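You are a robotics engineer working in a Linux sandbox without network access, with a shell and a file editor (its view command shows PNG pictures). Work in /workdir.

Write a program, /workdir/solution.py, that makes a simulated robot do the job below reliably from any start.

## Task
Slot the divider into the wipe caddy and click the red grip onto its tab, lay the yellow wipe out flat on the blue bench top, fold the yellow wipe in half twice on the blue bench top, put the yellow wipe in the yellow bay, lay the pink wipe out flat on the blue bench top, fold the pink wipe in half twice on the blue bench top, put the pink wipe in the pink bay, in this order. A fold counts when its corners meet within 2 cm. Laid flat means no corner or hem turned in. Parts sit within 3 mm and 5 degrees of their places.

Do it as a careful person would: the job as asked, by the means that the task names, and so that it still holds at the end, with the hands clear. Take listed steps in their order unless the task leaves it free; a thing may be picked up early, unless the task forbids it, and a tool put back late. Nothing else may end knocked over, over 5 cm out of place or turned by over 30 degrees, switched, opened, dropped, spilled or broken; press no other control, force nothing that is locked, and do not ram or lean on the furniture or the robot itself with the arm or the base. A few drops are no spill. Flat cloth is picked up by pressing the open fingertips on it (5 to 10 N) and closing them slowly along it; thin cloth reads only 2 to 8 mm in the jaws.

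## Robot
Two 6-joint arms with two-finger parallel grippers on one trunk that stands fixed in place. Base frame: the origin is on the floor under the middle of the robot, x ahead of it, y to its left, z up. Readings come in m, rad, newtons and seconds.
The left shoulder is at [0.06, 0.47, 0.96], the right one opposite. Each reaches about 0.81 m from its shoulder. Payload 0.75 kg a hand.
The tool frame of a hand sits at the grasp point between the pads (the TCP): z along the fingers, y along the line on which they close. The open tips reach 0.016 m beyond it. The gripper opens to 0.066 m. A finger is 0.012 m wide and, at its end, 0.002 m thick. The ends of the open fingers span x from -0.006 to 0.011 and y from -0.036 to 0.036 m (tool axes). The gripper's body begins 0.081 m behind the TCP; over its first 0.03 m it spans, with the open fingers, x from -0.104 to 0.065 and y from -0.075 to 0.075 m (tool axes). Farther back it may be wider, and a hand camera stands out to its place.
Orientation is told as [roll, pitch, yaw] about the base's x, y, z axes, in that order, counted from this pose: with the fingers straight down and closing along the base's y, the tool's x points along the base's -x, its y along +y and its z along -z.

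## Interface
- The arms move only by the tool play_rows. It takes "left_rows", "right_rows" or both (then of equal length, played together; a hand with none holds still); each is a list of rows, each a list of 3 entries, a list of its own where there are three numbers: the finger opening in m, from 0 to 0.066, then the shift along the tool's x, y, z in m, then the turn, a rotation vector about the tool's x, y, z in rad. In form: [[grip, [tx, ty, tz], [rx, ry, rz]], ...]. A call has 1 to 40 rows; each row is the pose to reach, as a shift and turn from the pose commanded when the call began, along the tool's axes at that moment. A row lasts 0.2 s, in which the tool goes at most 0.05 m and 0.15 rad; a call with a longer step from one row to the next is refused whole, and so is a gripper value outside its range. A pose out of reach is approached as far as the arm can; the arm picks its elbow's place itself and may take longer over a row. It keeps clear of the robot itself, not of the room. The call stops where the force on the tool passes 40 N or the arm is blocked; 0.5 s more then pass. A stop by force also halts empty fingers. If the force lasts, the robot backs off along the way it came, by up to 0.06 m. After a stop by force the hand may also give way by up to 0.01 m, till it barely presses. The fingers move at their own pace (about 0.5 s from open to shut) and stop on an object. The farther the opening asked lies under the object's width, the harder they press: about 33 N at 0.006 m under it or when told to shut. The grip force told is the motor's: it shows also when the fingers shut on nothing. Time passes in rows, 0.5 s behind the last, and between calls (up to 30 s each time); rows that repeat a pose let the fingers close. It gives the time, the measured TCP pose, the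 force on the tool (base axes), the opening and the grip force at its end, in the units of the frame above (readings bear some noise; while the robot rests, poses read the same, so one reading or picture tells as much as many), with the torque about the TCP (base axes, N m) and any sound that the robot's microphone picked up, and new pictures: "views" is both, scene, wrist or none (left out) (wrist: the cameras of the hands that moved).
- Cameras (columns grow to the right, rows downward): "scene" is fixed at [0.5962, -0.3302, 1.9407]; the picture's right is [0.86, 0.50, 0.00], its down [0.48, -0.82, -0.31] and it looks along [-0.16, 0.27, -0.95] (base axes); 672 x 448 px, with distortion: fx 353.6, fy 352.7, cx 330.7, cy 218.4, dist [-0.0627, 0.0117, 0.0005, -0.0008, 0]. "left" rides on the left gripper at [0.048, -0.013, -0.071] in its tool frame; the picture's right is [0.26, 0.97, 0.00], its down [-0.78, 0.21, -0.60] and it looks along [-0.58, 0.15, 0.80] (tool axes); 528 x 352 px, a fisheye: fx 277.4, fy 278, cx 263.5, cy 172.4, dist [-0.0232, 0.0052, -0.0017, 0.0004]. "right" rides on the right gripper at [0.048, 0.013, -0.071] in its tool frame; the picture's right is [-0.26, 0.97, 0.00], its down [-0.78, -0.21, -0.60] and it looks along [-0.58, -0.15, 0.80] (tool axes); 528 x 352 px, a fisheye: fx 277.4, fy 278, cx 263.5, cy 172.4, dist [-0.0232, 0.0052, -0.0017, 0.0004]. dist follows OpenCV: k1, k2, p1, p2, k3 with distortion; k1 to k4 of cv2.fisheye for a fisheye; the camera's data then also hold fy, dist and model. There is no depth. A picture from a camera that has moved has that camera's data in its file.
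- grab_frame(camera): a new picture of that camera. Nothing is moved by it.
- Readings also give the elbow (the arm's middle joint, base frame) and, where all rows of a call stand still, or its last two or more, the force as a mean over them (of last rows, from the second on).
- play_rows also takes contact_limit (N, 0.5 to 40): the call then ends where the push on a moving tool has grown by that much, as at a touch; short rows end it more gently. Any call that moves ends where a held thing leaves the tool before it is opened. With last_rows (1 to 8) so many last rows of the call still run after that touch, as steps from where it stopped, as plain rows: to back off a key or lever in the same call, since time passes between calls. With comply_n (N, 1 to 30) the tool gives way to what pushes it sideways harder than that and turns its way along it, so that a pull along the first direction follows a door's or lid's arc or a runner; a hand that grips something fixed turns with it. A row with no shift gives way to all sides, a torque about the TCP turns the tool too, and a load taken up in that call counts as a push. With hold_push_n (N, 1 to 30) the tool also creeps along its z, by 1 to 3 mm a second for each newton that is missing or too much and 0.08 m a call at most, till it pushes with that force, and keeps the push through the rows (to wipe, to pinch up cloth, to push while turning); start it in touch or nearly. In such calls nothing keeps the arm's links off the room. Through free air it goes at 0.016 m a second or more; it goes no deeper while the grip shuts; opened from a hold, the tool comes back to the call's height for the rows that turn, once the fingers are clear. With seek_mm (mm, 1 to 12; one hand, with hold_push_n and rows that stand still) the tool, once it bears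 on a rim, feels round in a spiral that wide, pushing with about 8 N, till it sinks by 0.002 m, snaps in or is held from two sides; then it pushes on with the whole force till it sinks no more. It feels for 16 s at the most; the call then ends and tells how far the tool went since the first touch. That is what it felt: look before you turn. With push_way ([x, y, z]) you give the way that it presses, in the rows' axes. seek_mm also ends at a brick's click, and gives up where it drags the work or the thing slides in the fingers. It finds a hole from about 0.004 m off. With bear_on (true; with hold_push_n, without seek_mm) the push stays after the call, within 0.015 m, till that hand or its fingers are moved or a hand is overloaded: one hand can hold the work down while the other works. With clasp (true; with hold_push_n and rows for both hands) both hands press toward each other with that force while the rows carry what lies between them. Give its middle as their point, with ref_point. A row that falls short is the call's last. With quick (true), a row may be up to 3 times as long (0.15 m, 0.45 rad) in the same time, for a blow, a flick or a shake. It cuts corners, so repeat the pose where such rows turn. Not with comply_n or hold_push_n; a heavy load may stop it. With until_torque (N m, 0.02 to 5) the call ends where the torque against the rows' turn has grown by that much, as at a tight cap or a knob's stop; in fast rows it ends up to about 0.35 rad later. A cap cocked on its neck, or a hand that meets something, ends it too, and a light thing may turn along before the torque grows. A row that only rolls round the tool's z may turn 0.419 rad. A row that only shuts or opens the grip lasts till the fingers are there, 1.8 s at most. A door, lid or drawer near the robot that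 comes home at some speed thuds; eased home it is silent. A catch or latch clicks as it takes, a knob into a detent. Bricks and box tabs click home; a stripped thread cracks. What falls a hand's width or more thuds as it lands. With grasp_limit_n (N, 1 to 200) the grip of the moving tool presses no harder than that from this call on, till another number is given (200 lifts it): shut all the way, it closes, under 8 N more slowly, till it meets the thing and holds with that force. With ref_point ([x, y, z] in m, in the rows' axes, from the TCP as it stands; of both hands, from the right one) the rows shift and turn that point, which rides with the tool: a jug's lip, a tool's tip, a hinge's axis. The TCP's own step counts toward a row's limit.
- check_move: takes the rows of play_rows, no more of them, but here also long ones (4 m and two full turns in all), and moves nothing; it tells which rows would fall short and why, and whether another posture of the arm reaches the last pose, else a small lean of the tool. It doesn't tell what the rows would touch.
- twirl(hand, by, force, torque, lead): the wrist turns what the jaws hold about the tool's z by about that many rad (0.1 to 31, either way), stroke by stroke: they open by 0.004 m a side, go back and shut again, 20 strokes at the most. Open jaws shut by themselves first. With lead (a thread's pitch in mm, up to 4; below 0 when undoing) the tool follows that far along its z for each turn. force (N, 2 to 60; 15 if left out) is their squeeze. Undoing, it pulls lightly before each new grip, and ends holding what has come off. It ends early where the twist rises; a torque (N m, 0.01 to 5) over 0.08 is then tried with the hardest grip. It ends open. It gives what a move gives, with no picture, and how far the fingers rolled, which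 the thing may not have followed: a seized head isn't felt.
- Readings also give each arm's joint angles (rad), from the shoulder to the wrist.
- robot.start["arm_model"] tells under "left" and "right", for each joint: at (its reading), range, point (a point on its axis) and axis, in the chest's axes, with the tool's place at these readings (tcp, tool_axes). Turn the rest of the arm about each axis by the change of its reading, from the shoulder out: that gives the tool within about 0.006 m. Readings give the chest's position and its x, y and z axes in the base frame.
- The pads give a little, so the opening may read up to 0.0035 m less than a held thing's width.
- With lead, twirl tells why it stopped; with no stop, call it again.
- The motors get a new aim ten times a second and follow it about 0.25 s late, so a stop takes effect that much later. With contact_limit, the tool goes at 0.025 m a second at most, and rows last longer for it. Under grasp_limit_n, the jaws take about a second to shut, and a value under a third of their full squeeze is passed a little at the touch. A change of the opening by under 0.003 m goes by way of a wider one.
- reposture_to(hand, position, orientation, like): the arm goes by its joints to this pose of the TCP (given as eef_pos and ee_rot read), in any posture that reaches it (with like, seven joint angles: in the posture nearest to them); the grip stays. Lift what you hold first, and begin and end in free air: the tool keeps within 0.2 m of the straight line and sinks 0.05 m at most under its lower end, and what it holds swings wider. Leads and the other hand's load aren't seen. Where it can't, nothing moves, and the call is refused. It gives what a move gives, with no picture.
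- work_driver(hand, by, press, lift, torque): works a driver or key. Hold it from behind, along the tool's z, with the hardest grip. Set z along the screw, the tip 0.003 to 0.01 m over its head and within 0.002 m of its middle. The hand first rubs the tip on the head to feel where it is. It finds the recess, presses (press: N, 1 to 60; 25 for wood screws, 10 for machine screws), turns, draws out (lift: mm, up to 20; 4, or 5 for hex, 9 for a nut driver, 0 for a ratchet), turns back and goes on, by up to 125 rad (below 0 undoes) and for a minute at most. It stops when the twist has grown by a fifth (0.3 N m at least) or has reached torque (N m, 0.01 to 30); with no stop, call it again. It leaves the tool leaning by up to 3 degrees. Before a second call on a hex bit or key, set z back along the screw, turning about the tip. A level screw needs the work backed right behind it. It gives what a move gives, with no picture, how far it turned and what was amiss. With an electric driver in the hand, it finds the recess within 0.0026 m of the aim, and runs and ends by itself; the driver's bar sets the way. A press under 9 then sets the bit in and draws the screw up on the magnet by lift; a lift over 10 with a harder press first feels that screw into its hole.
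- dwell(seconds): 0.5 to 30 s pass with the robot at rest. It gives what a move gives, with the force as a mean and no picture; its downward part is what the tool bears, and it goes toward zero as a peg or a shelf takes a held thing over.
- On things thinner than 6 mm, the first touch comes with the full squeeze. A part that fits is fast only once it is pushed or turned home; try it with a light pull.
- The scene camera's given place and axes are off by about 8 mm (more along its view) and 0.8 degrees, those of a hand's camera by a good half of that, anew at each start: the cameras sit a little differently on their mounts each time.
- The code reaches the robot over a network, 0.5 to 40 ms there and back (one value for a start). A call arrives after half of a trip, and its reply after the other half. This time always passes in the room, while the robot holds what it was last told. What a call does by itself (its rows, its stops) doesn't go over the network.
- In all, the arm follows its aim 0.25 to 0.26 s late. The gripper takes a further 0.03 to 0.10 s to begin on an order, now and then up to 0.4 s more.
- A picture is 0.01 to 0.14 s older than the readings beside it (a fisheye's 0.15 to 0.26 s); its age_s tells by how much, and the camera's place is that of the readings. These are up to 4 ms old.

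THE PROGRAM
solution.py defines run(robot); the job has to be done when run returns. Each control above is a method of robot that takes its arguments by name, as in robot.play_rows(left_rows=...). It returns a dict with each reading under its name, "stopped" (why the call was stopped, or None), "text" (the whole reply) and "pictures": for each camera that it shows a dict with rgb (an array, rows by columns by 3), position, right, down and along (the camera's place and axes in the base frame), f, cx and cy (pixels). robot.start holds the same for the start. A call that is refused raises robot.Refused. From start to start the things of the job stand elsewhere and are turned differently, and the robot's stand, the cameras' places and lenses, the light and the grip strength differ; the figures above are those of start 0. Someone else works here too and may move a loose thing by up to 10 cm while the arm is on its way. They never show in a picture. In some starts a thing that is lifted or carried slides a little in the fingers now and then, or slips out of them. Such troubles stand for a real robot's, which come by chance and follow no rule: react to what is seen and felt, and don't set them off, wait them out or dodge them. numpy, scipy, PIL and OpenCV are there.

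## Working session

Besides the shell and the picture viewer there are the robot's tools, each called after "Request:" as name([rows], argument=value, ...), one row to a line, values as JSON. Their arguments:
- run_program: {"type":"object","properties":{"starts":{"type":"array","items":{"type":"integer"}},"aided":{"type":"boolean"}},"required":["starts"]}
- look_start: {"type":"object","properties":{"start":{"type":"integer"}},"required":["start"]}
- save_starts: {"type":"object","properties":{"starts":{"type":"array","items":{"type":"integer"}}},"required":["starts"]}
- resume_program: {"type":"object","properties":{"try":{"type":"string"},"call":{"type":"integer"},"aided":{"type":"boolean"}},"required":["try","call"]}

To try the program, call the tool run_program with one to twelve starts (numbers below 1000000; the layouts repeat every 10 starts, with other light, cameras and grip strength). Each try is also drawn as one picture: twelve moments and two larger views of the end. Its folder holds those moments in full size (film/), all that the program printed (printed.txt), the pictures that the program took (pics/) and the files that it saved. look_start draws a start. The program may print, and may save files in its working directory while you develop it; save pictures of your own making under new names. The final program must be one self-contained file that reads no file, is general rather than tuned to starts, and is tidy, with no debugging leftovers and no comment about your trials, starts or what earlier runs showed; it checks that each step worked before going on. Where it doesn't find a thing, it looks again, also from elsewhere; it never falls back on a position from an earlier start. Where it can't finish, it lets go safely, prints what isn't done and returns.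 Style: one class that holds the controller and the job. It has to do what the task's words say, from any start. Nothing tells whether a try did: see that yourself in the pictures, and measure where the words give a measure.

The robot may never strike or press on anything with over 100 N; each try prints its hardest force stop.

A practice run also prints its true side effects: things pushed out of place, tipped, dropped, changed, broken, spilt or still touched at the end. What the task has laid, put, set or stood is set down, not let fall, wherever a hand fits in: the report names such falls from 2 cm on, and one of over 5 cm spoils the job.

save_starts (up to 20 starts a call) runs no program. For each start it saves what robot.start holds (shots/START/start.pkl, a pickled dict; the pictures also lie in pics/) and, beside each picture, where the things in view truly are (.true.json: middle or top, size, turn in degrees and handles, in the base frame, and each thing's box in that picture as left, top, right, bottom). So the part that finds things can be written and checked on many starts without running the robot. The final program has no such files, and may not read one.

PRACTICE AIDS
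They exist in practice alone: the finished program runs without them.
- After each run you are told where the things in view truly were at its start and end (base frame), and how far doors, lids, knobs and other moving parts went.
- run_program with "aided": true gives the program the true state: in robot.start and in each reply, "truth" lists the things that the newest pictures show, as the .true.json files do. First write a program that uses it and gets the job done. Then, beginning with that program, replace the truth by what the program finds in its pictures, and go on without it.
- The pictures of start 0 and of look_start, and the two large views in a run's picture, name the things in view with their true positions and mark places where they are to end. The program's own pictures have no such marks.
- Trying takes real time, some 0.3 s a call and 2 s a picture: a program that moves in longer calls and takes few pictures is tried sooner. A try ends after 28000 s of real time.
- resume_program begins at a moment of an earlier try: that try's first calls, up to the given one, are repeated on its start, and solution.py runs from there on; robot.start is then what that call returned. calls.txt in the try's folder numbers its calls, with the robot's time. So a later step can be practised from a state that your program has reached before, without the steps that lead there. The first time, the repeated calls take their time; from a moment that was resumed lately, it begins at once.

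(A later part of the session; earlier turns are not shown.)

```bash
cd /workdir && cat dev/core.py
```

```text
class WipeJob:
    """The controller of both arms, and the job."""

    def __init__(self, robot):
        self.robot = robot
        self.reply = start = robot.start
        points = {hand: np.array(start["arm_model"][hand]["point"]) for hand in HANDS}
        self.shoulder = {hand: start["chest position"] + points[hand][1] for hand in HANDS}
        chain = np.vstack([points["left"][[1, 3, 5]], start["arm_model"]["left"]["tcp"]])
        self.links = np.linalg.norm(np.diff(chain, axis=0), axis=1)
        self.offset = {hand: np.zeros(6) for hand in HANDS}
        self.lag = {hand: SAG.copy() for hand in HANDS}
        self.goal = {hand: self.read_joints(hand) for hand in HANDS}
        self.grip = {hand: OPEN for hand in HANDS}
        self.push = {hand: 0.0 for hand in HANDS}
        self.mount = {}
        for hand in HANDS:
            position, axes = self.read_pose(hand)
            place, camera = camera_of(start["pictures"][hand])
            self.mount[hand] = axes.T @ (place - position), axes.T @ camera
        self.scene_pose = camera_of(start["pictures"]["scene"])
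        self.caddy = self.bench = self.origin = self.tab = self.wall = self.site = self.colour = None
        self.trays, self.homes = {}, {}
        self.snapped, self.facing = False, 0.0
        self.layings = self.misses = self.smoothings = 0

    # ------------------------------------------------------------ kinematics

    def joints(self, hand, position, axes):
        """Joint angles for a tool pose; a pose out of reach gives the nearest that is not."""
        upper, fore, tool = self.links
        wrist = position - tool * axes[:, 2] - self.shoulder[hand]
        span = min(np.linalg.norm(wrist), upper + fore - 0.003)
        slope = np.arctan2(np.hypot(wrist[0], wrist[1]), wrist[2])
        lift = slope - np.arccos((upper ** 2 + span ** 2 - fore ** 2) / (2 * upper * span))
        forearm = slope + np.arccos((fore ** 2 + span ** 2 - upper ** 2) / (2 * fore * span))
        m = (rot_z(heading(wrist)) @ rot_y(forearm)).T @ axes
        roll = wrap(np.arctan2(m[1, 2], m[0, 2]), np.pi) if abs(m[1, 2]) > 1e-9 else 0.0
        m = rot_z(-roll) @ m
        return np.array([heading(wrist), lift, forearm - lift, roll, np.arctan2(m[0, 2], m[2, 2]),
                         np.arctan2(m[1, 0], m[1, 1])])

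    def forward(self, hand, q):
        upper, fore, tool = self.links
        forearm = rot_z(q[0]) @ rot_y(q[1] + q[2])
        axes = forearm @ rot_z(q[3]) @ rot_y(q[4]) @ rot_z(q[5])
        elbow = self.shoulder[hand] + upper * (rot_z(q[0]) @ rot_y(q[1]))[:, 2]
        return elbow + fore * forearm[:, 2] + tool * axes[:, 2], axes

    def reaches(self, hand, position, axes, margin=REACH_MARGIN):
        span = np.linalg.norm(position - self.links[2] * axes[:, 2] - self.shoulder[hand])
        if not 0.14 < span < self.links[0] + self.links[1] - margin:
            return False
        q = self.joints(hand, position, axes)
        return -1.5 < q[1] < 1.33 and abs(q[3]) < min(1.45, 0.01 + 4 * abs(q[4])) and -1.7 < q[4] < 2.05 and abs(q[5]) < 2.9

    def read_pose(self, hand):
        return np.array(self.reply[hand + "_eef_pos"]), from_rpy(self.reply[hand + "_ee_rot"])

    def read_joints(self, hand):
        q = self.joints(hand, *self.read_pose(hand))
        wrist = np.array(self.reply[hand + "_joint angles"][4:]) * [-SIDE[hand], 1, -SIDE[hand]]
        return q if np.abs(q[3:] - wrist).max() < 0.01 else np.r_[q[:3], wrist]

    def pose(self, hand):
        """Where the tool truly is."""
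        return self.forward(hand, self.read_joints(hand) + self.offset[hand])

    def target(self, hand):
        """Where the tool was last sent."""
        return self.forward(hand, self.goal[hand])

    def levers(self, hand, q):
        """How fast each joint raises the tool."""
        return np.array([self.forward(hand, q + step)[0][2] - self.forward(hand, q)[0][2] for step in 1e-5 * np.eye(6)]) / 1e-5

    def command(self, hand, state):
        """The pose to command for a state: the joints' goal, their lag and a downward push."""
        goal, lag, push = state[:6], state[6:12], state[12]
        strain = -push * self.levers(hand, goal) / STIFFNESS if push else 0.0
        return self.forward(hand, goal - self.offset[hand] - lag + strain)

    def aim(self, hand):
        """The pose that the robot holds as commanded."""
        return self.command(hand, np.r_[self.goal[hand], self.lag[hand], self.push[hand]])

    def opening(self, hand):
        return self.reply[hand + "_opening"]

    def bearing(self, hand, point):
        return heading(point - self.shoulder[hand])

    def tip(self, hand):
        """Where the fingertips were last sent."""
        position, axes = self.target(hand)
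        return position + TIP * axes[:, 2]

    def yaw(self, hand):
        """The tool's turn about the upright, were it not leaning."""
        axes = self.target(hand)[1]
        tilt = np.cross(axes[:, 2], -UP)
        return heading(turn(unit(tilt) * np.arccos(np.clip(-axes[2, 2], -1, 1))) @ -axes[:, 0])

    def stance(self, hand, tip, yaw, level=False, least=0.0, tilt=np.eye(3)):
        """The most upright pose with the fingertips at a point, or None; level keeps both equally high, but for tilt."""
        toward = self.bearing(hand, tip)
        if level:
            toward = yaw + np.pi * (np.cos(yaw - toward) < 0)
        for lean in np.arange(least, 0.85 if level else 1.6, 0.02):
            axes = tilt @ attitude(yaw, lean, toward)
            if self.reaches(hand, tip - TIP * axes[:, 2], axes):
                return tip - TIP * axes[:, 2], axes
        return None

    def balls(self, hand, pose):
        """Middles and radii of balls that cover the gripper and the forearm."""
        q = self.joints(hand, *pose)
        forearm = (rot_z(q[0]) @ rot_y(q[1] + q[2]))[:, 2]
        middles = pose[0] + HAND_BALLS[:, :3] @ pose[1].T
        return np.vstack([middles, middles[-1] - np.outer([0.06, 0.12, 0.18], forearm)]), np.r_[HAND_BALLS[:, 3], [0.04] * 3]

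    def boxes(self, but=None):
        """What stands in the hands' way: x, y and heading, size and top of each."""
        trays = [(pose, TRAY_SIZE, TRAY_RIM) for shade, pose in self.trays.items() if shade != but]
        return [(np.array([PLATFORM_X - 1, 0, 0]), (2, 2), PLATFORM_Z), (self.caddy, CADDY_SIZE, CADDY_RIM),
                (self.caddy, (GRIP_SIZE[1], GRIP_SIZE[0]), GRIP_TOP)] + trays

    def clearance(self, poses, but=None):
        """How much room there is between the two arms, and between them and the things round them."""
        balls = [self.balls(hand, pose) for hand, pose in poses.items()]
        middles, radii = map(np.concatenate, zip(*balls))
        room = min(np.min(np.hypot(outside(pose, size, middles), np.maximum(middles[:, 2] - top, 0)) - radii)
                   for pose, size, top in self.boxes(but))
        if len(balls) == 2:
            (a, ra), (b, rb) = balls
            room = min(room, np.min(np.linalg.norm(a[:, None] - b, axis=2) - ra[:, None] - rb))
        return room

    # ------------------------------------------------------------ moving

    def lag_for(self, lag, motion):
        """The lag of the soft joints after they have been driven the given way."""
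        low, high = SAG - STICTION, SAG + STICTION
        return np.where(motion > 0.0007, np.clip(lag, low - 0.012, low),
                        np.where(motion < -0.0007, np.clip(lag, high, high + 0.012), lag))

    def play(self, paths, grips=None, pushes=None, hold=0, **options):
        """Runs the hands through equally long lists of joint angles. Gives why it stopped, or None.

        grips and pushes give a hand's opening and downward force, for all rows or for each."""
        count = len(next(iter(paths.values())))
        states = {}
        for hand, path in paths.items():
            openings = np.broadcast_to((grips or {}).get(hand, self.grip[hand]), count)
            forces = np.broadcast_to((pushes or {}).get(hand, 0.0), count)
            states[hand] = [np.r_[self.goal[hand], self.lag[hand], self.push[hand], self.grip[hand]]]
            for goal, force, opening in zip(path, forces, openings):
                last = states[hand][-1]
                states[hand].append(np.r_[goal, self.lag_for(last[6:12], goal - last[:6]), force, opening])
        steps = [0.0]
        for k in range(count):
            ends = [[self.command(hand, states[hand][k + i]) for i in (0, 1)] for hand in paths]
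            parts = int(max(max(np.linalg.norm(b[0] - a[0]) / 0.046, np.linalg.norm(turn_of(a[1].T @ b[1])) / 0.14)
                            for a, b in ends)) + 1
            steps += [k + (i + 1) / parts for i in range(parts)]
        steps += [count] * hold
        for first in range(0, len(steps) - 1, 40):
            part = steps[first:first + 41]
            for hand in paths:
                origin, axes = self.aim(hand)
                rows = options[hand + "_rows"] = []
                for state in between(states[hand], part[1:]):
                    position, turned = self.command(hand, state)
                    rows.append([float(state[13]), (axes.T @ (position - origin)).tolist(),
                                 turn_of(axes.T @ turned).tolist()])
            self.reply = self.robot.play_rows(**options)
            self.snapped |= "snap" in self.reply["text"]
            for hand in paths:
                self.take_up(hand, between(states[hand], np.linspace(part[0], part[-1], 200)))
            if self.reply["stopped"]:
                break
        return self.reply["stopped"]

    def take_up(self, hand, states):
        """Notes which command stands after a call that was to run through these states."""
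        stopped, state = self.reply["stopped"], states[-1]
        if stopped:
            here = self.read_pose(hand)[0]
            state = min(states, key=lambda state: np.linalg.norm(self.command(hand, state)[0] - here))
            if "row's line" not in stopped:
                state = np.r_[self.read_joints(hand) + self.offset[hand], np.zeros(7), state[13]]
        elif hand + " hand out of reach" in self.reply["text"] \
                and np.linalg.norm(self.pose(hand)[0] - self.forward(hand, state[:6])[0]) > 0.008:
            state = np.r_[self.read_joints(hand) + self.offset[hand], state[6:]]
        self.goal[hand], self.lag[hand], self.push[hand], self.grip[hand] = state[:6], state[6:12], state[12], state[13]

    def glide(self, routes, speed=0.17, **options):
        """Moves the hands together along straight lines through equally long lists of poses."""
        poses = {hand: [self.target(hand)] + list(route) for hand, route in routes.items()}
        paths = {hand: [] for hand in routes}
        for leg in range(len(next(iter(routes.values())))):
            legs = {hand: (p[leg], p[leg + 1][0] - p[leg][0], turn_of(p[leg][1].T @ p[leg + 1][1]))
                    for hand, p in poses.items()}
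            count = int(np.ceil(max(max(np.linalg.norm(shift) / (0.2 * speed), np.linalg.norm(spin) / 0.11, 1)
                                    for _, shift, spin in legs.values()) - 0.01))
            for hand, ((position, axes), shift, spin) in legs.items():
                paths[hand] += [self.joints(hand, position + shift * t, axes @ turn(spin * t))
                                for t in np.arange(1, count + 1) / count]
        return self.play(paths, **options)

    def move(self, hand, position, axes=None, grip=None, **options):
        axes = self.target(hand)[1] if axes is None else axes
        grips = None if grip is None else {hand: grip}
        return self.glide({hand: [(np.asarray(position, float), axes)]}, grips=grips, **options)

    def shift(self, hand, by, **options):
        return self.move(hand, self.target(hand)[0] + by, **options)

    def swing(self, poses, floor=None, **options):
        """Moves the hands to their poses by their joints; between its ends the way stays above floor."""
        def raised(hand, q, lowest):
            position, axes = self.forward(hand, q)
            arm = self.joints(hand, at(position, max(position[2], lowest)), axes)[:3]
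            return np.r_[arm, q[3], q[4] + (q[1:3] - arm[1:3]).sum() * np.cos(q[3]), q[5]]

        ends = {hand: (self.goal[hand], self.joints(hand, *pose)) for hand, pose in poses.items()}
        count = int(max(np.abs((b - a) / [0.06, 0.08, 0.08, 0.12, 0.12, 0.12]).max() for a, b in ends.values())) + 1
        paths = {}
        for hand, (a, b) in ends.items():
            lowest = min(self.target(hand)[0][2], poses[hand][0][2]) if floor is None else floor
            paths[hand] = [raised(hand, q, lowest) for q in np.linspace(a, b, count + 1)] + [b]
        return self.play(paths, **options)

    def carry(self, routes, speed=0.15, lean=0.0, **options):
        """Takes the fingertips together through equally long lists of (x, y, z, yaw), leaning as needed."""
        marks = {hand: np.vstack([np.r_[self.tip(hand), self.yaw(hand)], route]) for hand, route in routes.items()}
        for hand, table in marks.items():
            bearings = np.array([self.bearing(hand, mark[:3]) for mark in table])
            table[:, 3] = bearings + wrap(table[:, 3] - bearings)
        legs = np.max([np.maximum(np.linalg.norm(np.diff(table[:, :3], axis=0), axis=1) / (0.2 * speed),
                                  np.abs(np.diff(table[:, 3])) / 0.12) for table in marks.values()], 0)
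        counts = np.maximum(np.ceil(legs - 0.01), 1)
        steps = np.concatenate([k + np.arange(1, count + 1) / count for k, count in enumerate(counts)])
        paths = {}
        for hand, table in marks.items():
            poses = [self.stance(hand, mark[:3], mark[3], least=lean) for mark in between(table, np.r_[0, steps])]
            if any(pose is None for pose in poses):
                raise RuntimeError("the %s hand cannot reach" % hand)
            rest = turn_of(self.target(hand)[1] @ poses[0][1].T)
            paths[hand] = []
            for k, (position, axes) in enumerate(poses[1:]):
                eased = turn(rest * max(0, 1 - (k + 1) / 10)) @ axes
                paths[hand].append(self.joints(hand, position + TIP * (axes - eased)[:, 2], eased))
        if self.play(paths, **options):
            raise RuntimeError("the move was stopped")

    def set_grip(self, grips, rows=1, hold=0, **options):
        """Takes the fingers evenly to these openings, over so many rows."""
        return self.play({hand: [self.goal[hand]] * rows for hand in grips}, hold=hold, grips={
            hand: np.linspace(self.grip[hand], end, rows + 1)[1:] for hand, end in grips.items()},
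            pushes=dict(self.push), **options)

    def anchor(self, hand):
        """Makes the robot's command equal to the tracked one again; only in free air."""
        position, axes = self.aim(hand)
        try:
            self.reply = self.robot.reposture_to(hand=hand, position=position.tolist(), orientation=to_rpy(axes).tolist())
        except self.robot.Refused:
            self.goal[hand] = self.read_joints(hand) + self.offset[hand]

    def park(self, hands=HANDS, aside=0.0):
        """Takes the hands out of the scene camera's way."""
        poses = {hand: (self.shoulder[hand] + [0.19 - aside / 2, (0.08 + aside) * SIDE[hand], 0.08], attitude(0.4 * SIDE[hand]))
                 for hand in hands}
        poses = {hand: pose for hand, pose in poses.items() if np.linalg.norm(pose[0] - self.target(hand)[0]) > 0.02}
        if poses:
            self.swing(poses)

    # ------------------------------------------------------------ looking

    def look(self, camera):
        """A new view with the calibrated pose of its camera; a hand should have come to rest."""
        view = make_view(self.robot.grab_frame(camera=camera)["pictures"][camera])
        if camera == "scene":
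            view.place, view.axes = self.scene_pose
        else:
            view.joints = self.read_joints(camera)
            view.place, view.axes = self.camera_pose(camera, view.joints, self.offset[camera], self.mount[camera])
        return view

    def camera_pose(self, hand, q, offset, mount):
        position, axes = self.forward(hand, q + offset)
        return position + axes @ mount[0], axes @ mount[1]

    def fit_caddy(self, view, caddy):
        """The caddy's pose fitted to its edges in a view, or None where too few of them are seen."""
        for reach, scale in ((9, 3), (4, 1)):
            edges = furniture_edges(view, caddy, self.bench, reach, bench_too=False)
            if len(edges[0]) < 25:
                return None
            fit = least_squares(lambda pose: furniture_misfit(view, view.place, view.axes, pose, self.bench, edges),
                                caddy, x_scale=[1, 1, 5], loss="cauchy", f_scale=scale, max_nfev=12)
            caddy = fit.x
        log('fit_caddy', len(edges[0]), np.sum(np.abs(fit.fun) < 1), (1000 * (caddy - self.caddy)).round(1))  # dev
        return caddy if np.sum(np.abs(fit.fun) < 1) > max(20, 0.5 * len(fit.fun)) else None

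    def overview(self, known=None):
        """A scene picture with both arms out of the way, and the caddy's pose in it.

        Once wipes cover its labels, the caddy is looked for round its known pose."""
        for attempt in range(TRIES):
            self.park(aside=0.05 * attempt)
            view = self.look("scene")
            caddy = find_caddy(view)
            if known is not None:
                fitted = self.fit_caddy(view, follow_caddy(view, known, self.bench) if caddy is None else caddy)
                caddy = caddy if fitted is None else fitted
            if caddy is not None:
                return view, caddy
        raise RuntimeError("the caddy was not found")

    def survey(self):
        """Takes an overview and notes the caddy's place if it has been moved."""
        view, caddy = self.overview(self.caddy)
        if apart(caddy, self.caddy) > 0.003:
            self.caddy = caddy
        return view

    def calibration_poses(self, hand):
        """Varied poses from which a hand sees the labels and the edges of the bench."""
        if hand == "right":
            spots = [(-0.10, 0.0, 0.21, 0.0, 0.0), (-0.02, -0.08, 0.15, 1.3, 0.0), (-0.14, -0.04, 0.12, 0.3, 0.3),
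                     (-0.03, 0.08, 0.15, -1.3, 0.1), (-0.10, 0.22, 0.17, -0.7, 0.5)]
        else:
            spots = [(-0.10, 0.25, 0.21, -0.9, 0.2), (-0.13, 0.16, 0.14, -0.4, 0.5), (0.02, 0.30, 0.15, -1.7, 0.3),
                     (-0.12, 0.42, 0.24, -1.1, 0.0)]
        for x, y, height, yaw, lean in spots:
            position = placed(self.caddy, [x, y, BENCH_Z + height])
            for more in np.arange(0, 0.8, 0.05):
                axes = attitude(self.caddy[2] + yaw, lean + more, self.bearing(hand, position))
                if self.reaches(hand, position, axes, 0.02):
                    yield position, axes
                    break

    def calibrate(self):
        """Fits the joint offsets, the cameras' mounts and the furniture's place to pictures of it.

        Gives whether the caddy has stood still meanwhile."""
        scene, self.caddy = self.overview()
        self.bench = find_bench(scene)
        first = dict(self.mount), self.scene_pose, np.r_[self.caddy, self.bench]
        arm_spread = [0.03, 0.012, 0.012, 0.08, 0.04, 0.06] + [0.004] * 3 + [0.008] * 3
        spread = np.array(arm_spread * 2 + [0.008] * 3 + [0.012] * 3 + [0.05] * 6)
        shots = [("scene", scene)]

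        def unpack(x):
            arms = {hand: (part[:6], (first[0][hand][0] + part[6:9], turn(part[9:]) @ first[0][hand][1]))
                    for hand, part in zip(HANDS, (x[:12], x[12:24]))}
            return arms, (first[1][0] + x[24:27], turn(x[27:30]) @ first[1][1]), first[2] + x[30:]

        def misfit(x, scale):
            arms, scene_pose, furniture = unpack(x)
            errors = []
            for camera, view in shots:
                pose = scene_pose if camera == "scene" else self.camera_pose(camera, view.joints, *arms[camera])
                errors.append(furniture_misfit(view, *pose, furniture[:3], furniture[3:], view.edges)
                              * (3 if camera == "scene" else 1))
                if camera != "scene":
                    (place, axes), (seen, points, alongs) = arms[camera][1], view.fingers
                    errors.append(line_misfit(view, place, seen @ axes.T, points, alongs))
            errors = np.concatenate(errors) / scale
            return np.r_[0.3 * np.sign(errors) * np.sqrt(np.log1p(errors ** 2)), x / spread]

        def refit(x, views, rounds):
            for reach, scale in rounds:
                for camera, view in views:
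                    view.edges = furniture_edges(view, self.caddy, self.bench, reach)
                    if camera != "scene":
                        view.fingers = finger_edges(view, self.mount[camera], 18 if reach > 10 else reach)
                x = least_squares(misfit, x, args=(scale,), x_scale=spread, max_nfev=6).x
                arms, self.scene_pose, furniture = unpack(x)
                self.caddy, self.bench = furniture[:3], furniture[3:]
                for hand in HANDS:
                    self.goal[hand] = self.goal[hand] + arms[hand][0] - self.offset[hand]
                    self.offset[hand], self.mount[hand] = arms[hand]
                for camera, view in shots:
                    view.place, view.axes = self.scene_pose if camera == "scene" \
                        else self.camera_pose(camera, view.joints, *arms[camera])
            return x

        x = refit(np.zeros(36), shots, ((6, 6), (3, 2)))
        for hand in HANDS[::-1]:
            for pose in self.calibration_poses(hand):
                self.swing({hand: pose}, hold=2)
                view = self.look(hand)
                view.axes = view.axes @ best_turn(view, self.caddy, self.bench)
                shots.append((hand, view))
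                x = refit(x, shots[-1:], ((14, 4), (5, 1.5)))
            self.park([hand])
        refit(x, shots, ((5, 1.5), (3, 1.0)))
        return apart(find_caddy(scene), self.overview()[1]) < 0.006
```

```bash
cd /workdir && cat dev/trays.py dev/shape.py dev/harness.py dev/dbg.py
```

```text
    # ------------------------------------------------------------ making room on the bench

    def intrusion(self, poses, margin):
        """How deep trays at these poses reach into the place for the wipe, widened by a margin."""
        points = tray_rims(poses)
        return np.minimum(np.minimum(self.site[0] + WIPE + margin - points[..., 0], points[..., 1] - self.wall),
                          self.site[1] + WIPE / 2 + margin - points[..., 1]).max(-1)

    def tray_grasps(self, shade, cloth):
        """The ways to take a tray by its rim, the best first: the hand, and its pose in the tray's own frame."""
        options, near_cloth = [], grown(cloth, 15)
        for hand, side, along, flip, lean in product(HANDS, range(4), np.linspace(-0.07, 0.07, 5), (0, np.pi), np.linspace(-0.75, 0.75, 7)):
            tip = rot_z(side * np.pi / 2) @ [along, TRAY_SIZE[1 - side % 2] / 2 - 0.002, BENCH_Z + 0.012]
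            axes = attitude(side * np.pi / 2 + flip, lean)
            grasp = hand, tip - TIP * axes[:, 2], axes
            if map_at(near_cloth, placed(self.trays[shade], tip)) == 0 and self.tray_poses(shade, grasp, [self.trays[shade]]):
                options.append((abs(lean) + 3 * abs(along), grasp))
        return [grasp for _, grasp in sorted(options, key=lambda option: option[0])]

    def tray_poses(self, shade, grasp, path):
        """The poses of a hand that leads a tray through a list of poses, or None where it cannot."""
        hand, position, axes = grasp
        poses = [(placed(pose, position), rot_z(pose[2]) @ axes) for pose in path]
        if all(self.reaches(hand, *pose) for pose in poses[::-1]) and all(self.clearance({hand: pose}, shade) > 0.01 for pose in poses) \
                and np.all(np.abs(np.diff([self.joints(hand, *pose)[5] for pose in poses])) < 1.0):
            return poses
        return None

    def tray_way(self, shade, goals):
        """The way to the first of some poses to which a tray can be slid: a hand, its poses and the goal; or None."""
        view, start = self.look("scene"), self.trays[shade]
        cloth = to_map(view, view.yellow | view.pink, TRAY_RIM)
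        blocked = ~map_polygon(outline_of(self.bench + [OVERHANG / 2, 0, 0], np.add(BENCH_SIZE, [OVERHANG, 0])))
        for pose, size, _ in self.boxes(shade)[1:]:
            blocked |= map_polygon(outline_of(pose, np.add(size, 0.016)))
        for wipe in blobs(cloth, 800):
            if not (wipe & map_polygon(outline_of(start, TRAY_SIZE))).any():
                blocked |= wipe

        def touches(poses):
            return np.sum(map_at(blocked, tray_rims(poses)) > 0.5, -1)

        grasps, steps = self.tray_grasps(shade, cloth), np.linspace(0, 1, 13)[:, None]
        goals = goals[touches(goals) <= touches(start)][:3000]
        while len(goals):
            paths = [start + np.minimum(steps * [1, 1, haste], 1) * (goals[0] - start) for haste in (1, 2, 4)]
            for path, grasp in product([path for path in paths if touches(path).max() <= touches(start)], grasps):
                poses = self.tray_poses(shade, grasp, path)
                if poses:
                    return grasp[0], poses, goals[0]
            goals = goals[np.abs(goals - goals[0]).max(1) > 0.015]
        return None

    def slide_tray(self, shade, goals):
        """Slides a tray by its rim to the first of some poses to which the way is free."""
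        plan = self.tray_way(shade, goals)
        if plan is None:
            return
        hand, poses, goal = plan
        log('tray', shade, self.trays[shade], goal, hand, np.arccos(-poses[0][1][2, 2]).round(2))  # dev
        self.hover({hand: poses[0]}, 0.05)
        self.look(hand)  # dev
        self.move(hand, *poses[0], grip=0.04, speed=0.06)
        self.set_grip({hand: 0.0}, rows=2, hold=1)
        log('rim', self.opening(hand), (1000 * (self.pose(hand)[0] - poses[0][0])).round(1)); self.look(hand)  # dev
        if self.holds(hand):
            self.glide({hand: poses[1:]}, speed=0.08, hold=1)
            self.trays[shade] = goal
        log('rim', self.opening(hand), (1000 * (self.pose(hand)[0] - poses[-1][0])).round(1)); self.look(hand)  # dev
        self.set_grip({hand: 0.03}, rows=2)
        self.move(hand, *self.leaning(hand, self.tip(hand) + 0.08 * UP, self.target(hand)[1]))
        self.see_trays()

    def see_trays(self):
        """Notes where the trays stand, keeping count of how they have been turned."""
        for shade, pose in find_trays(self.survey(), self.bench, self.caddy).items():
            last = self.trays.get(shade, pose)[2]
            self.trays[shade] = np.r_[pose[:2], last + wrap(pose[2] - last, np.pi)]
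        log('trays', self.trays, {k: (v['centre'], v['yaw']) for k, v in SPY.truth.items() if 'tray' in k})  # dev

    def make_room(self):
        """Chooses the place for the wipe, beside the caddy, and slides aside any tray that stands in it."""
        self.see_trays()
        self.wall = outline_of(self.caddy, CADDY_SIZE)[:, 1].max()
        near = max(outline_of(self.bench, BENCH_SIZE)[:, 0].min() + 0.025, 0.28)
        self.site = np.array([near, self.wall + WIPE / 2 + 0.06, BENCH_Z])
        for shade in list(self.trays) * 3:
            pose = self.trays[shade]
            if self.intrusion(pose, 0.03) > 0:
                self.homes.setdefault(shade, pose)
                square = wrap(self.bench[2] - pose[2], np.pi / 2)
                moves = np.array(list(product(np.arange(-0.1, 0.4, 0.005), np.arange(-0.05, 0.35, 0.01),
                                              (0.0, square, square - np.pi / 2, square + np.pi / 2))))
                reach, intrusion = tray_rims(pose + moves)[..., 0], self.intrusion(pose + moves, 0.05)
                beyond = reach.max(-1) - self.bench[0] - BENCH_SIZE[0] / 2
                # Where no single slide makes room, the first one turns the tray's narrow way toward the robot.
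                cost = 30 * np.maximum(intrusion, 0) + 5 * np.maximum(beyond, 0) + np.linalg.norm(moves * [1, 1, 0.1], axis=1) \
                    + 100 * np.ptp(reach, axis=-1) * (intrusion > 0.02)
                self.slide_tray(shade, pose + moves[np.argsort(cost)])

    def put_trays_back(self):
        """Slides the trays back to where they stood, in as many legs as it takes."""
        shares = np.array(sorted(product(np.linspace(1, 0, 5), repeat=2), key=lambda share: -sum(share))[:-1])[:, [0, 0, 1]]
        for shade, home in reversed(self.homes.items()):
            self.see_trays()
            for _ in range(TRIES):
                if apart(self.trays[shade], home) > 0.025:
                    self.slide_tray(shade, self.trays[shade] + shares * (home - self.trays[shade]))
            if apart(self.trays[shade], home) > 0.045:
                raise RuntimeError("the %s tray is not back in its place" % shade)


# ---------------------------------------------------------------- the shape of a wipe

def border_of(mask):
    """Evenly spaced points, counter-clockwise, round the largest part of a map mask."""
    cells = max(cv2.findContours(np.uint8(mask), cv2.RETR_EXTERNAL, cv2.CHAIN_APPROX_NONE)[0], key=len)[:, 0, ::-1]
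    points = ndimage.gaussian_filter1d(map_points(np.vstack([cells, cells[:1]])), 1.0, axis=0, mode="wrap")
    run = np.r_[0, np.cumsum(np.linalg.norm(np.diff(points, axis=0), axis=1))]
    points = between(points, np.interp(np.arange(0, run[-1], CELL), run, np.arange(len(run))))
    return points if np.cross(points, np.roll(points, -1, 0))[:, 2].sum() > 0 else points[::-1]


def tips_of(mask, arm=14):
    """The pointed places of an outline, counter-clockwise: each with its point, way out and angle."""
    border = border_of(mask)
    back, ahead = (np.roll(border, side * arm, 0) - np.roll(border, side * 3, 0) for side in (1, -1))
    angles = np.arctan2(np.cross(ahead, back)[:, 2], np.sum(ahead * back, 1)) % (2 * np.pi)
    chords = np.linalg.norm(np.roll(border, arm, 0) - np.roll(border, -arm, 0), axis=1) + (angles > np.pi)
    return [SimpleNamespace(point=border[k], index=k, angle=angles[k], out=heading(-unit(back[k]) - unit(ahead[k])))
            for k in np.flatnonzero((chords == ndimage.minimum_filter1d(chords, arm + 1, mode="wrap")) & (angles < 2.5))]


def edges_of(mask):
    """The stretches of an outline that may be a whole hem: the tips at their ends, the way they face, and their flaw."""
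    border, tips, edges = border_of(mask), [tip for tip in tips_of(mask) if 0.9 < tip.angle < 2.05], []
    for first, second in zip(tips, tips[1:] + tips[:1]):
        chord = second.point - first.point
        length = np.linalg.norm(chord)
        if 0.72 * WIPE < length < 1.08 * WIPE:
            hem = np.roll(border, -first.index, 0)[:(second.index - first.index) % len(border)]
            stray = np.abs(np.cross(hem - first.point, chord)[:, 2]).max() / length
            flaw = 0.5 * abs(length - WIPE) + 0.5 * stray + 0.04 * (abs(first.angle - np.pi / 2) + abs(second.angle - np.pi / 2))
            edges += [SimpleNamespace(ends=(first, second), facing=heading(chord) - np.pi / 2, flaw=flaw)] * int(flaw < 0.08)
    return edges


def quad_of(mask):
    """The four-sided figure that fits an outline best, or None.

    Its corners run counter-clockwise from the near right one. gaps tells how far the outline
    stays from each corner, and bends how far it strays from the side that begins there."""
    border = border_of(mask)
    middle, length, width, yaw = box_of(border)
    corners = rectangle(middle, length, width, yaw)
    corners = np.roll(corners, -np.argmin(corners[:, 0] + corners[:, 1]), 0)
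    for _ in range(3):
        sides = np.roll(corners, -1, 0) - corners
        lengths = np.linalg.norm(sides, axis=1)
        along = np.einsum("nkc,kc->nk", border[:, None] - corners, sides) / lengths
        off = np.abs(np.cross(border[:, None] - corners, sides)[..., 2]) / lengths
        owned = (np.argmin(off, 1)[:, None] == np.arange(4)) & (along > 0.028) & (along < lengths - 0.028)
        if owned.sum(0).min() < 15:
            return None
        lines = [cv2.fitLine(np.float32(border[own, :2]), cv2.DIST_L1, 0, 1e-4, 1e-3)[:, 0] for own in owned.T]
        lines = np.array([[dy, -dx, dx * y - dy * x] for dx, dy, x, y in lines], float)
        meets = np.cross(np.roll(lines, 1, 0), lines)
        if np.abs(meets[:, 2]).min() < 0.5:
            return None
        corners = np.c_[meets[:, :2] / meets[:, 2:], border[:4, 2]]
    return SimpleNamespace(mask=mask, corners=corners, sides=np.linalg.norm(np.roll(corners, -1, 0) - corners, axis=1),
                           gaps=np.linalg.norm(border[:, None] - corners, axis=2).min(0), bends=np.where(owned, off, 0).max(0),
                           outs=[heading(unit(corners[k] - corners[k - 1]) + unit(corners[k] - corners[k - 3])) for k in range(4)])


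def measures(quad, depth, width, over=0.025, under=0.025, bend=0.02):
    """Whether a four-sided figure is the rectangle of this depth and width, with nothing standing out of it."""
    excess = np.inf if quad is None else quad.sides - [depth, width] * 2
    return np.all((-under < excess) & (excess < over)) and quad.bends.max() < bend


def corner_toward(quad, toward):
    """That corner of a figure which points most nearly toward a heading, and its own heading."""
    return max(zip(quad.corners, quad.outs), key=lambda corner: np.cos(corner[1] - toward))


def border_from(view, cloth, start, along, offsets, reach=0.04):
    """How far from a point the cloth gives way to the bench along a direction, or None.

    It is looked for on lines that lie beside the point by the offsets, counted to the left."""
    steps = np.arange(-reach, reach, 0.0005)
    pixels = project(view, start + offsets[:, None, None] * np.cross(UP, along) + steps[:, None] * along)
    cloth, bare = (sample(mask, pixels) > 0.5 for mask in (cloth, view.blue))
    ends = cloth[:, :-7] & ~cloth[:, 1:-6] & bare[:, 7:]
    found = [steps[np.flatnonzero(line)[-1]] for line in ends if line.any()]
    return np.median(found) if len(found) > 2 + len(offsets) // 20 else None


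# ================================================================ development harness
import os, pickle, time, json
np.set_printoptions(precision=4, suppress=True, linewidth=220)


class Spy:
    def __init__(self, robot):
        self._r, self.start, self.Refused, self.n, self.truth, self.t = robot, robot.start, robot.Refused, 0, {}, 0
        self.f = open('log.txt', 'w'); self.job = None; self.t0 = time.time()
        self.note(robot.start)

    def note(self, reply):
        for t in reply.get('truth') or []:
            self.truth[t['name']] = t
        self.t = reply.get('time', self.t)

    def __getattr__(self, name):
        def call(**kw):
            try:
                reply = getattr(self._r, name)(**kw)
            except self.Refused as e:
                log('REFUSED', name, e); raise
            self.n += 1
            self.note(reply)
            open('texts.txt', 'a').write('## %d %s\n%s\n' % (self.n, name, reply['text']))
            if reply.get('stopped'):
                log('STOP', reply['stopped'])
            extra = [l for l in reply['text'].split('\n') if not l.startswith(('time', 'left_', 'right_', 'left joints', 'right joints', 'chest', 'taken', 'stopped', 'stops so'))]
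            if extra: log('TEXT', extra)
            return reply
        return call


def log(*a):
    print('[%d %.0fs %.0fr]' % (SPY.n, SPY.t, time.time() - SPY.t0), *a, file=SPY.f, flush=True)


def mark_of(reply):
    return ','.join('%.4f' % v for v in [*reply['left_eef_pos'], *reply['right_eef_pos'], reply['time']])


def checkpoint(job, name):
    state = {k: v for k, v in job.__dict__.items() if k not in ('robot', 'reply') and not callable(v)}
    pickle.dump((SPY.n, state), open('ck_%d.pkl' % SPY.n, 'wb'))
    open('/workdir/cks.txt', 'a').write('%s/ck_%d.pkl %s\n' % (os.getcwd(), SPY.n, mark_of(job.reply)))
    log('CHECKPOINT', name)


def keep(name, thing):
    os.makedirs('dbg', exist_ok=True)
    pickle.dump(thing, open('dbg/%03d_%s.pkl' % (SPY.n, name), 'wb'))


def start_job(robot, cls):
    global SPY
    SPY = Spy(robot)
    if 'arm_model' in robot.start and robot.start['time'] < 0.01:
        job = cls(SPY)
    else:
        job = cls.__new__(cls)
        words = open('/workdir/resume.txt').read().split()
        mine = np.array(mark_of(robot.start).split(','), float)
        known = [l.split() for l in open('/workdir/cks.txt')]
        known = [(np.abs((np.array(m.split(','), float) - mine) * ([1] * 6 + [0.01])).max(), p) for p, m in known]
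        if known and min(known)[0] < 0.002: words = [min(known)[1]]
        log('resumed', words, min(known, default=None))
        n, state = pickle.load(open(words[0], 'rb'))
        job.__dict__.update(state); job.robot, job.reply = SPY, robot.start; SPY.n = n
        job.__dict__.setdefault('trays', {}); job.__dict__.setdefault('snapped', False)
        if len(words) > 1:
            SPY.n = int(words[1])
            for h in HANDS:
                job.goal[h], job.lag[h], job.push[h] = job.read_joints(h) + job.offset[h], SAG.copy(), 0.0
                job.grip[h] = job.opening(h) if job.opening(h) > 0.009 else 0.0
                job.anchor(h)
    look = job.look
    def logged_look(camera):
        view = look(camera)
        keep(camera, dict(lens=view.lens, place=view.place, axes=view.axes, truth=dict(SPY.truth), caddy=job.caddy, bench=job.bench,
                          pose={h: job.pose(h) for h in HANDS}, opening={h: job.opening(h) for h in HANDS}))
        return view
    job.look = logged_look
    play = job.play
    def logged_play(paths, *a, **k):
        r = play(paths, *a, **k)
        with open('plays.pkl', 'ab') as f:
            for h in paths:
                pickle.dump((SPY.n, h, job.read_joints(h), job.goal[h] - job.offset[h] - job.lag[h], job.goal[h] - job.offset[h], job.reply[h + '_wrist_force'], job.reply[h + '_moment'], k.get('hold', 0), r), f)
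        return r
    job.play = logged_play
    return job


def truth(job, camera=None):
    if camera: job.look(camera)
    return np.array(SPY.truth[job.colour + ' wipe']['own_corners'])


def rel(job, h, C):
    return (1000 * (C - job.tip(h))).round(0).astype(int).tolist()


def nearest(job, p):
    C = truth(job); k = np.argmin(np.linalg.norm((C - p)[:, :2], axis=1))
    return int(k), (1000 * (C[k] - at(p, BENCH_Z))).round(0).astype(int).tolist()


def pairs(C):
    d = C[:, None] - C
    return 'xy %.0f 3d %.0f' % (1000 * np.linalg.norm(d[..., :2], axis=2).max(), 1000 * np.linalg.norm(d, axis=2).max())


def report(job, q):
    C = truth(job); t = SPY.truth[job.colour + ' wipe']; mm = lambda v: (1000 * np.array(v)).round(0).astype(int).tolist()
    log('STATE', job.colour, mm(C - [0, 0, BENCH_Z]), 'open', t['lies_open'], 'top', mm(t['top_z'] - BENCH_Z), 'sides', mm(np.linalg.norm(C - np.roll(C, 1, 0), axis=1)), pairs(C))
    log('QUAD', None if q is None else (mm(q.corners[:, :2]), 'sides', mm(q.sides), 'gaps', mm(q.gaps), 'bends', mm(q.bends)))
    if SPY.t > SPY.start['time'] + 0.5: checkpoint(job, 'shape')


def part_truth(boxes):
    return SPY.truth['red grip' if boxes is GRIP else 'divider']


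def part_error(pose, boxes):
    t = part_truth(boxes)
    return (1000 * (at(pose, 0) - at(t['centre'], 0)) @ rot_z(pose[2]))[:2].round(1), np.degrees(wrap(pose[2] - np.radians(t['yaw']), np.pi)).round(1)


def show(job, boxes, name):
    job.look('right'); t = part_truth(boxes)
    p, R = job.pose('right')
    log(name, t['centre'], t['yaw'], t['tilt'], t['foot_top_z'], 'tool err', (1000 * (p - job.target('right')[0])).round(1), job.opening('right'))


P = dict(depth=0.014, ridge=14.0, side=False, aside=0.03, arc=(((0.135, 0.10), (0.085, 0.068)), ((0.044, 0.04), (0.012, 0.02))), off=((0.02, 0.008), (0.025, 0.07)))


def begin(job):
    if job.caddy is None:
        for h in HANDS: job.anchor(h)
        log('steady', job.calibrate()); checkpoint(job, 'calibrated')


def run(robot):
    job = start_job(robot, WipeJob)
    for k in ('homes', 'inward'): job.__dict__.setdefault(k, {})
    start = int(os.getcwd().split('start')[-1].split('_')[0])
    try:
        exec(open('/workdir/cmd.txt').read(), {**globals(), 'job': job, 'start': start})
    except Exception:
        import traceback; log(traceback.format_exc())


def tell(job, name, cam='right'):
    C = truth(job, cam); t = SPY.truth[job.colour + ' wipe']
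    log(name, (1000 * (C - [*C[np.argmin(C[:, 2]), :2], BENCH_Z])).round().astype(int).tolist(), pairs(C), 'top', round(1000 * (t['top_z'] - BENCH_Z)))
```

```bash
cd /workdir && cat sm.sh lg.sh; ls runs | tail -5; G='STEP\|RELAY\|SCRATCH\|SMOOTH\|TROUBLE\|edges\|bring\|span\|length\|catch\|grab' W=170 ./sm.sh 103_start0 103_start9
```

```text
#!/bin/bash
for r in "$@"; do echo "== $r"; sed 's/np.int64//g; s/np.float64//g; s/array//g; s/  */ /g' /workdir/runs/$r/log.txt | grep "${G:-STATE\|QUAD\|SMOOTH\|RELAY\|SCRATCH\|TROUBLE\|NOT DONE\|fold\|stow\|home\|Error}" | grep -v "STEP.*lay_out" | sed 's/^\[\([0-9]*\) \([0-9]*s\) [0-9]*r\]/[\1 \2]/; s/, /,/g' | awk '/QUAD/{sub(/^\[[0-9]* [0-9]*s\] QUAD/,""); gsub(/\047/,""); printf " |%s", $0; next} {printf "\n%s", $0}' | sed 's/STATE //; s/ xy [0-9][0-9][0-9] 3d [0-9]*//' | cut -c1-${W:-260}; echo; done
#!/bin/bash
for r in "$@"; do echo "== $r"; sed 's/np.int64//g; s/np.float64//g; s/array//g; s/  */ /g' /workdir/runs/$r/log.txt | grep -v "${V:-zzzz}" | cut -c1-${W:-200}; done
102_start2
103_start0
103_start5
103_start7
103_start9
== 103_start0

[115 222s] edges []
[115 222s] SCRATCH
[116 222s] grab left [340. 512. 742.] 0.0 0.0 (0,[-19,7,1])
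[127 254s] length 0.283 [[37,14,-1],[28,23,-152],[-19,-17,-283],[53,23,-117]]
[133 269s] grab left [342. 38. 742.] 0.0 0.0 (2,[-3,-19,7])
[144 305s] length 0.368 [[-42,-26,-367],[27,-6,-238],[9,-16,22],[-52,66,-238]]
[150 320s] catch right scene->wrist [-6. -5.] out -1.86 truth (0,[26,8,1])
[156 328s] catch right scene->wrist [6. 1.] out -1.86 truth (0,[26,6,1])
[170 344s] span 0.384 reached 0.3708 [0.0018,0.0022] yaws [0.0,0.0] [[15,-184,5],[-20,23,-185],[12,181,22],[-2,-12,-153]]
[180 367s] catch left scene->wrist [4. 6.] out 0.27 truth (1,[3,-1,5])
[192 382s] span 0.282 reached 0.2645 [0.0015,0.0022] yaws [-2.36,2.36] [[-20,-117,0],[-7,132,19],[3,142,-261],[0,-151,-234]]
[199 401s] edges [(-0.3,(0.014)),(1.4,(0.021)),(-3.1,(0.039))]
[203 408s] catch right scene->wrist [ -9. -29.] out -1.05 truth (3,[10,23,6])
[204 408s] catch left scene->wrist [ 5. 18.] out 0.42 truth (2,[4,-2,1])
[204 408s] TROUBLE the wipe's corner is out of reach
[211 422s] edges [(-0.3,(0.013)),(1.4,(0.02)),(-3.1,(0.04))]
[215 429s] catch right scene->wrist [ -4. -29.] out -1.07 truth (3,[5,23,6])
[216 429s] catch left scene->wrist [ 3. 16.] out 0.45 truth (2,[5,-1,1])
[216 429s] TROUBLE the wipe's corner is out of reach
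[223 442s] SCRATCH
[224 442s] grab left [290. 164. 742.] 0.0 0.0 (1,[-19,22,1])
[235 474s] length 0.358 [[-75,1,-214],[-21,13,15],[-36,31,-227],[32,-59,-343]]
[241 489s] catch right scene->wrist [-4. -6.] out -1.70 truth (3,[1,2,7])
[257 507s] span 0.398 reached 0.3862 [0.0024,0.0018] yaws [0.0,0.0] [[-16,20,-150],[-27,186,12],[19,18,-173],[-1,-193,9]]
[267 529s] catch left scene->wrist [5. 6.] out 0.12 truth (2,[4,-1,1])
[280 546s] span 0.294 reached 0.2739 [0.0015,0.0015] yaws [-2.36,2.36] [[31,-138,-272],[-14,140,-284],[-3,134,-2],[-3,-140,10]]
[287 565s] SMOOTH
[309 600s] edges [(0.0,(0.012)),(1.6,(0.009)),(-1.6,(0.027)),(-3.0,(0.011))]
[313 607s] catch right scene->wrist [7. 5.] out -0.70 truth (0,[3,-1,1])
[314 607s] catch left scene->wrist [ 4. 11.] out 0.70 truth (1,[3,-1,2])
[324 621s] span 0.278 reached 0.2669 [0.0022,0.0022] yaws [-2.36,2.34] [[-5,-129,0],[-6,127,13],[11,142,-268],[11,-148,-266]]
[324 621s] RELAY
[331 639s] edges [(-0.1,(0.016)),(1.6,(0.018)),(-1.6,(0.022)),(3.1,(0.019))]
[335 646s] catch right scene->wrist [ 5. -2.] out -0.88 truth (3,[5,1,1])
[336 646s] catch left scene->wrist [4. 9.] out 0.77 truth (2,[3,0,1])
[347 660s] span 0.290 reached 0.2781 [0.0015,0.0022] yaws [-2.36,2.35] [[35,-142,-276],[-5,127,-279],[0,142,11],[-4,-132,-7]]
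[347 660s] RELAY
[354 679s] SMOOTH
[376 714s] SCRATCH
[377 714s] grab left [302. 222. 742.] -0.8 0.0 (2,[-15,19,7])
[388 746s] length 0.356 [[65,-19,-365],[-40,-54,-246],[-12,8,2],[2,11,-234]]
[394 760s] catch right scene->wrist [7. 1.] out -1.28 truth (0,[7,2,6])
[410 778s] span 0.396 reached 0.3846 [0.0022,0.0018] yaws [-0.0,-0.0] [[6,-191,2],[-19,15,-190],[-19,188,1],[-17,11,-159]]
[420 801s] catch left scene->wrist [ 4. -0.] out 0.43 truth (1,[-9,-9,1])
[432 817s] span 0.282 reached 0.2662 [0.0024,0.0018] yaws [-2.36,2.36] [[-6,-127,-3],[-8,114,-2],[23,162,-252],[12,-120,-261]]
[439 836s] edges [(0.0,(0.018)),(-1.5,(0.031))]
[443 843s] catch right scene->wrist [ 2. -0.] out -0.67 truth (3,[-2,-4,1])
[444 843s] catch left scene->wrist [12. 7.] out 0.90 truth (2,[0,-2,11])
[455 857s] span 0.290 reached 0.2731 [0.0015,0.0029] yaws [-2.36,2.35] [[20,-163,-259],[-13,96,-255],[0,141,12],[-2,-134,-4]]
[455 857s] RELAY
[462 876s] SMOOTH
[484 912s] edges [(-1.6,(0.035)),(-3.1,(0.025))]
[488 921s] catch right scene->wrist [4. 4.] out -0.55 truth (0,[4,-1,1])
[489 921s] catch left scene->wrist [0. 1.] out -2.40 truth (3,[1,0,15])
[500 935s] span 0.286 reached 0.2685 [0.0015,0.0018] yaws [-2.36,-0.79] [[-4,-130,-9],[-3,-95,-250],[28,172,-254],[-12,127,16]]
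[500 935s] RELAY
[507 954s] SMOOTH
[533 997s] catch right scene->wrist [-5. 1.] out -0.80 truth (1,[-7,19,3])
[534 997s] catch left scene->wrist [-0. 8.] out 0.78 truth (2,[4,-1,5])
[544 1010s] span 0.278 reached 0.2665 [0.0022,0.0022] yaws [-2.36,2.35] [[8,-182,-240],[9,-120,-8],[3,138,15],[-13,92,-270]]
[544 1010s] RELAY
[551 1029s] edges [(-0.0,(0.02)),(1.5,(0.024))]
[555 1036s] catch right scene->wrist [8. 0.] out -0.84 truth (0,[3,0,4])
[556 1036s] catch left scene->wrist [6. 5.] out 0.79 truth (3,[5,0,1])
[566 1050s] span 0.278 reached 0.2639 [0.002,0.0015] yaws [-2.36,2.35] [[-3,-131,3],[-19,-106,-253],[8,158,-258],[-4,127,0]]
[566 1050s] RELAY

== 103_start9

[106 188s] edges []
[106 188s] SCRATCH
[107 188s] grab left [342. 514. 742.] 0.0 0.0 (0,[-24,6,5])
[118 222s] length 0.320 [[12,5,1],[-16,-12,-223],[-55,51,-335],[-44,-8,-183]]
[124 237s] catch right scene->wrist [ 3. -3.] out -1.29 truth (2,[-2,0,3])
[142 257s] span 0.384 reached 0.3704 [0.002,0.0022] yaws [0.0,-0.0] [[3,196,-1],[-16,17,-158],[-5,-185,2],[-14,49,-145]]
[152 279s] catch left scene->wrist [2. 2.] out 0.12 truth (1,[2,2,1])
[164 294s] span 0.282 reached 0.2710 [0.0026,0.0022] yaws [-2.36,2.36] [[16,185,-253],[-2,137,3],[-5,-135,0],[59,-87,-253]]
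[171 313s] SMOOTH
[197 356s] catch right scene->wrist [2. 2.] out -0.79 truth (3,[1,2,2])
[198 356s] catch left scene->wrist [-3. 3.] out 0.81 truth (0,[1,2,6])
[208 369s] span 0.278 reached 0.2659 [0.0022,0.0024] yaws [-2.36,2.34] [[1,140,11],[-3,111,-276],[-13,-172,-247],[-2,-131,-9]]
[208 369s] RELAY
[215 388s] edges [(-0.2,(0.03)),(1.4,(0.034)),(-1.8,(0.037)),(3.0,(0.03))]
[215 388s] bring near [-0. 0.027 0. ]
[224 406s] edges []
[224 406s] SCRATCH
[225 406s] grab left [312. 184. 742.] 0.0 0.0 (0,[-21,34,7])
[236 437s] length 0.324 [[-28,32,12],[-9,6,-237],[10,49,-345],[-28,-29,-217]]
[242 451s] catch right scene->wrist [ 2. -1.] out -1.10 truth (2,[-7,-2,7])
[261 471s] span 0.400 reached 0.3867 [0.0026,0.002] yaws [0.0,0.0] [[-42,198,10],[6,23,-152],[-12,-194,8],[-6,33,-150]]
[271 493s] catch left scene->wrist [1. 1.] out -0.26 truth (1,[5,18,1])
[282 508s] span 0.270 reached 0.2588 [0.0037,0.002] yaws [-2.36,2.36] [[-6,194,-251],[8,140,-2],[0,-135,8],[1,133,-2]]
[289 527s] edges []
[289 527s] SCRATCH
[290 527s] grab left [284. -78. 742.] 0.0 0.06 (2,[-12,-16,8])
[302 562s] length 0.325 [[8,88,-365],[40,4,-218],[1,9,35],[23,-17,-219]]
[308 576s] catch right scene->wrist [ 4. -3.] out -1.29 truth (0,[-6,0,5])
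[314 584s] catch right scene->wrist [21. 2.] out -1.29 truth (0,[-8,1,10])
[334 605s] span 0.413 reached 0.3990 [0.002,0.0018] yaws [0.0,-0.0] [[-19,-203,23],[-31,24,-117],[-1,203,34],[-21,8,-132]]
[344 628s] catch left scene->wrist [-2. 2.] out 0.19 truth (3,[-2,-3,12])
[355 642s] span 0.270 reached 0.2572 [0.002,0.0018] yaws [-2.36,2.36] [[-2,-138,25],[18,-119,-262],[10,166,-257],[-8,126,7]]
[362 661s] SMOOTH
[384 697s] edges [(0.1,(0.019)),(-1.5,(0.025)),(1.6,(0.026)),(-3.1,(0.028))]
[388 704s] catch right scene->wrist [9. 3.] out -0.66 truth (1,[-8,-3,11])
[389 704s] catch left scene->wrist [0. 5.] out 0.91 truth (2,[2,0,4])
[399 718s] span 0.278 reached 0.2650 [0.0013,0.002] yaws [-2.36,2.34] [[11,-148,-280],[1,-141,11],[-2,136,10],[5,129,-276]]
[399 718s] RELAY
[406 736s] SMOOTH
[428 772s] edges [(0.1,(0.019)),(-1.6,(0.018)),(1.6,(0.022)),(-3.0,(0.029))]
[432 780s] catch right scene->wrist [ 6. -1.] out -0.62 truth (0,[-4,0,4])
[433 780s] catch left scene->wrist [-2. 3.] out 0.77 truth (3,[-4,1,10])
[444 794s] span 0.290 reached 0.2725 [0.0024,0.002] yaws [-2.35,2.34] [[-2,-140,-6],[-7,-127,-277],[8,158,-269],[-4,137,1]]
[444 794s] RELAY
[451 812s] SCRATCH
[452 812s] grab left [302. -86. 742.] 0.0 0.28 (0,[-16,-10,8])
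[463 847s] length 0.320 [[4,-20,10],[62,9,-214],[-45,83,-347],[-30,-33,-235]]
[469 862s] catch right scene->wrist [ 1. -1.] out -1.32 truth (2,[-3,0,1])
[488 881s] span 0.396 reached 0.3805 [0.0026,0.0022] yaws [0.0,-0.0] [[18,180,12],[2,27,-155],[-8,-190,-4],[6,19,-150]]
[498 904s] catch left scene->wrist [ 0. -5.] out 0.05 truth (3,[-3,12,1])
[511 920s] span 0.294 reached 0.2805 [0.0018,0.0022] yaws [-2.36,2.36] [[27,177,-253],[14,-108,-268],[-4,-144,-6],[1,143,5]]
[518 939s] edges [(-0.0,(0.021)),(-1.5,(0.028)),(1.6,(0.033)),(3.1,(0.038))]
[522 946s] catch right scene->wrist [ 1. -7.] out -0.88 truth (1,[0,2,1])
[523 946s] catch left scene->wrist [4. 6.] out 0.91 truth (0,[1,1,1])
[534 960s] span 0.290 reached 0.2724 [0.0015,0.0026] yaws [-2.36,2.35] [[-3,142,10],[-9,-134,-1],[7,-178,-245],[-7,99,-266]]
[534 960s] RELAY
[541 979s] SMOOTH
[563 1015s] edges [(-0.2,(0.028)),(1.4,(0.03)),(-1.8,(0.027)),(3.1,(0.019))]
[567 1022s] catch right scene->wrist [10. -2.] out -1.04 truth (2,[-9,0,15])
[568 1022s] catch left scene->wrist [1. 1.] out 0.58 truth (3,[0,4,1])
[580 1037s] span 0.302 reached 0.2848 [0.0022,0.0024] yaws [-2.35,2.35] [[10,187,-258],[-3,-99,-282],[-10,-140,7],[-1,145,3]]
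[580 1037s] RELAY
```

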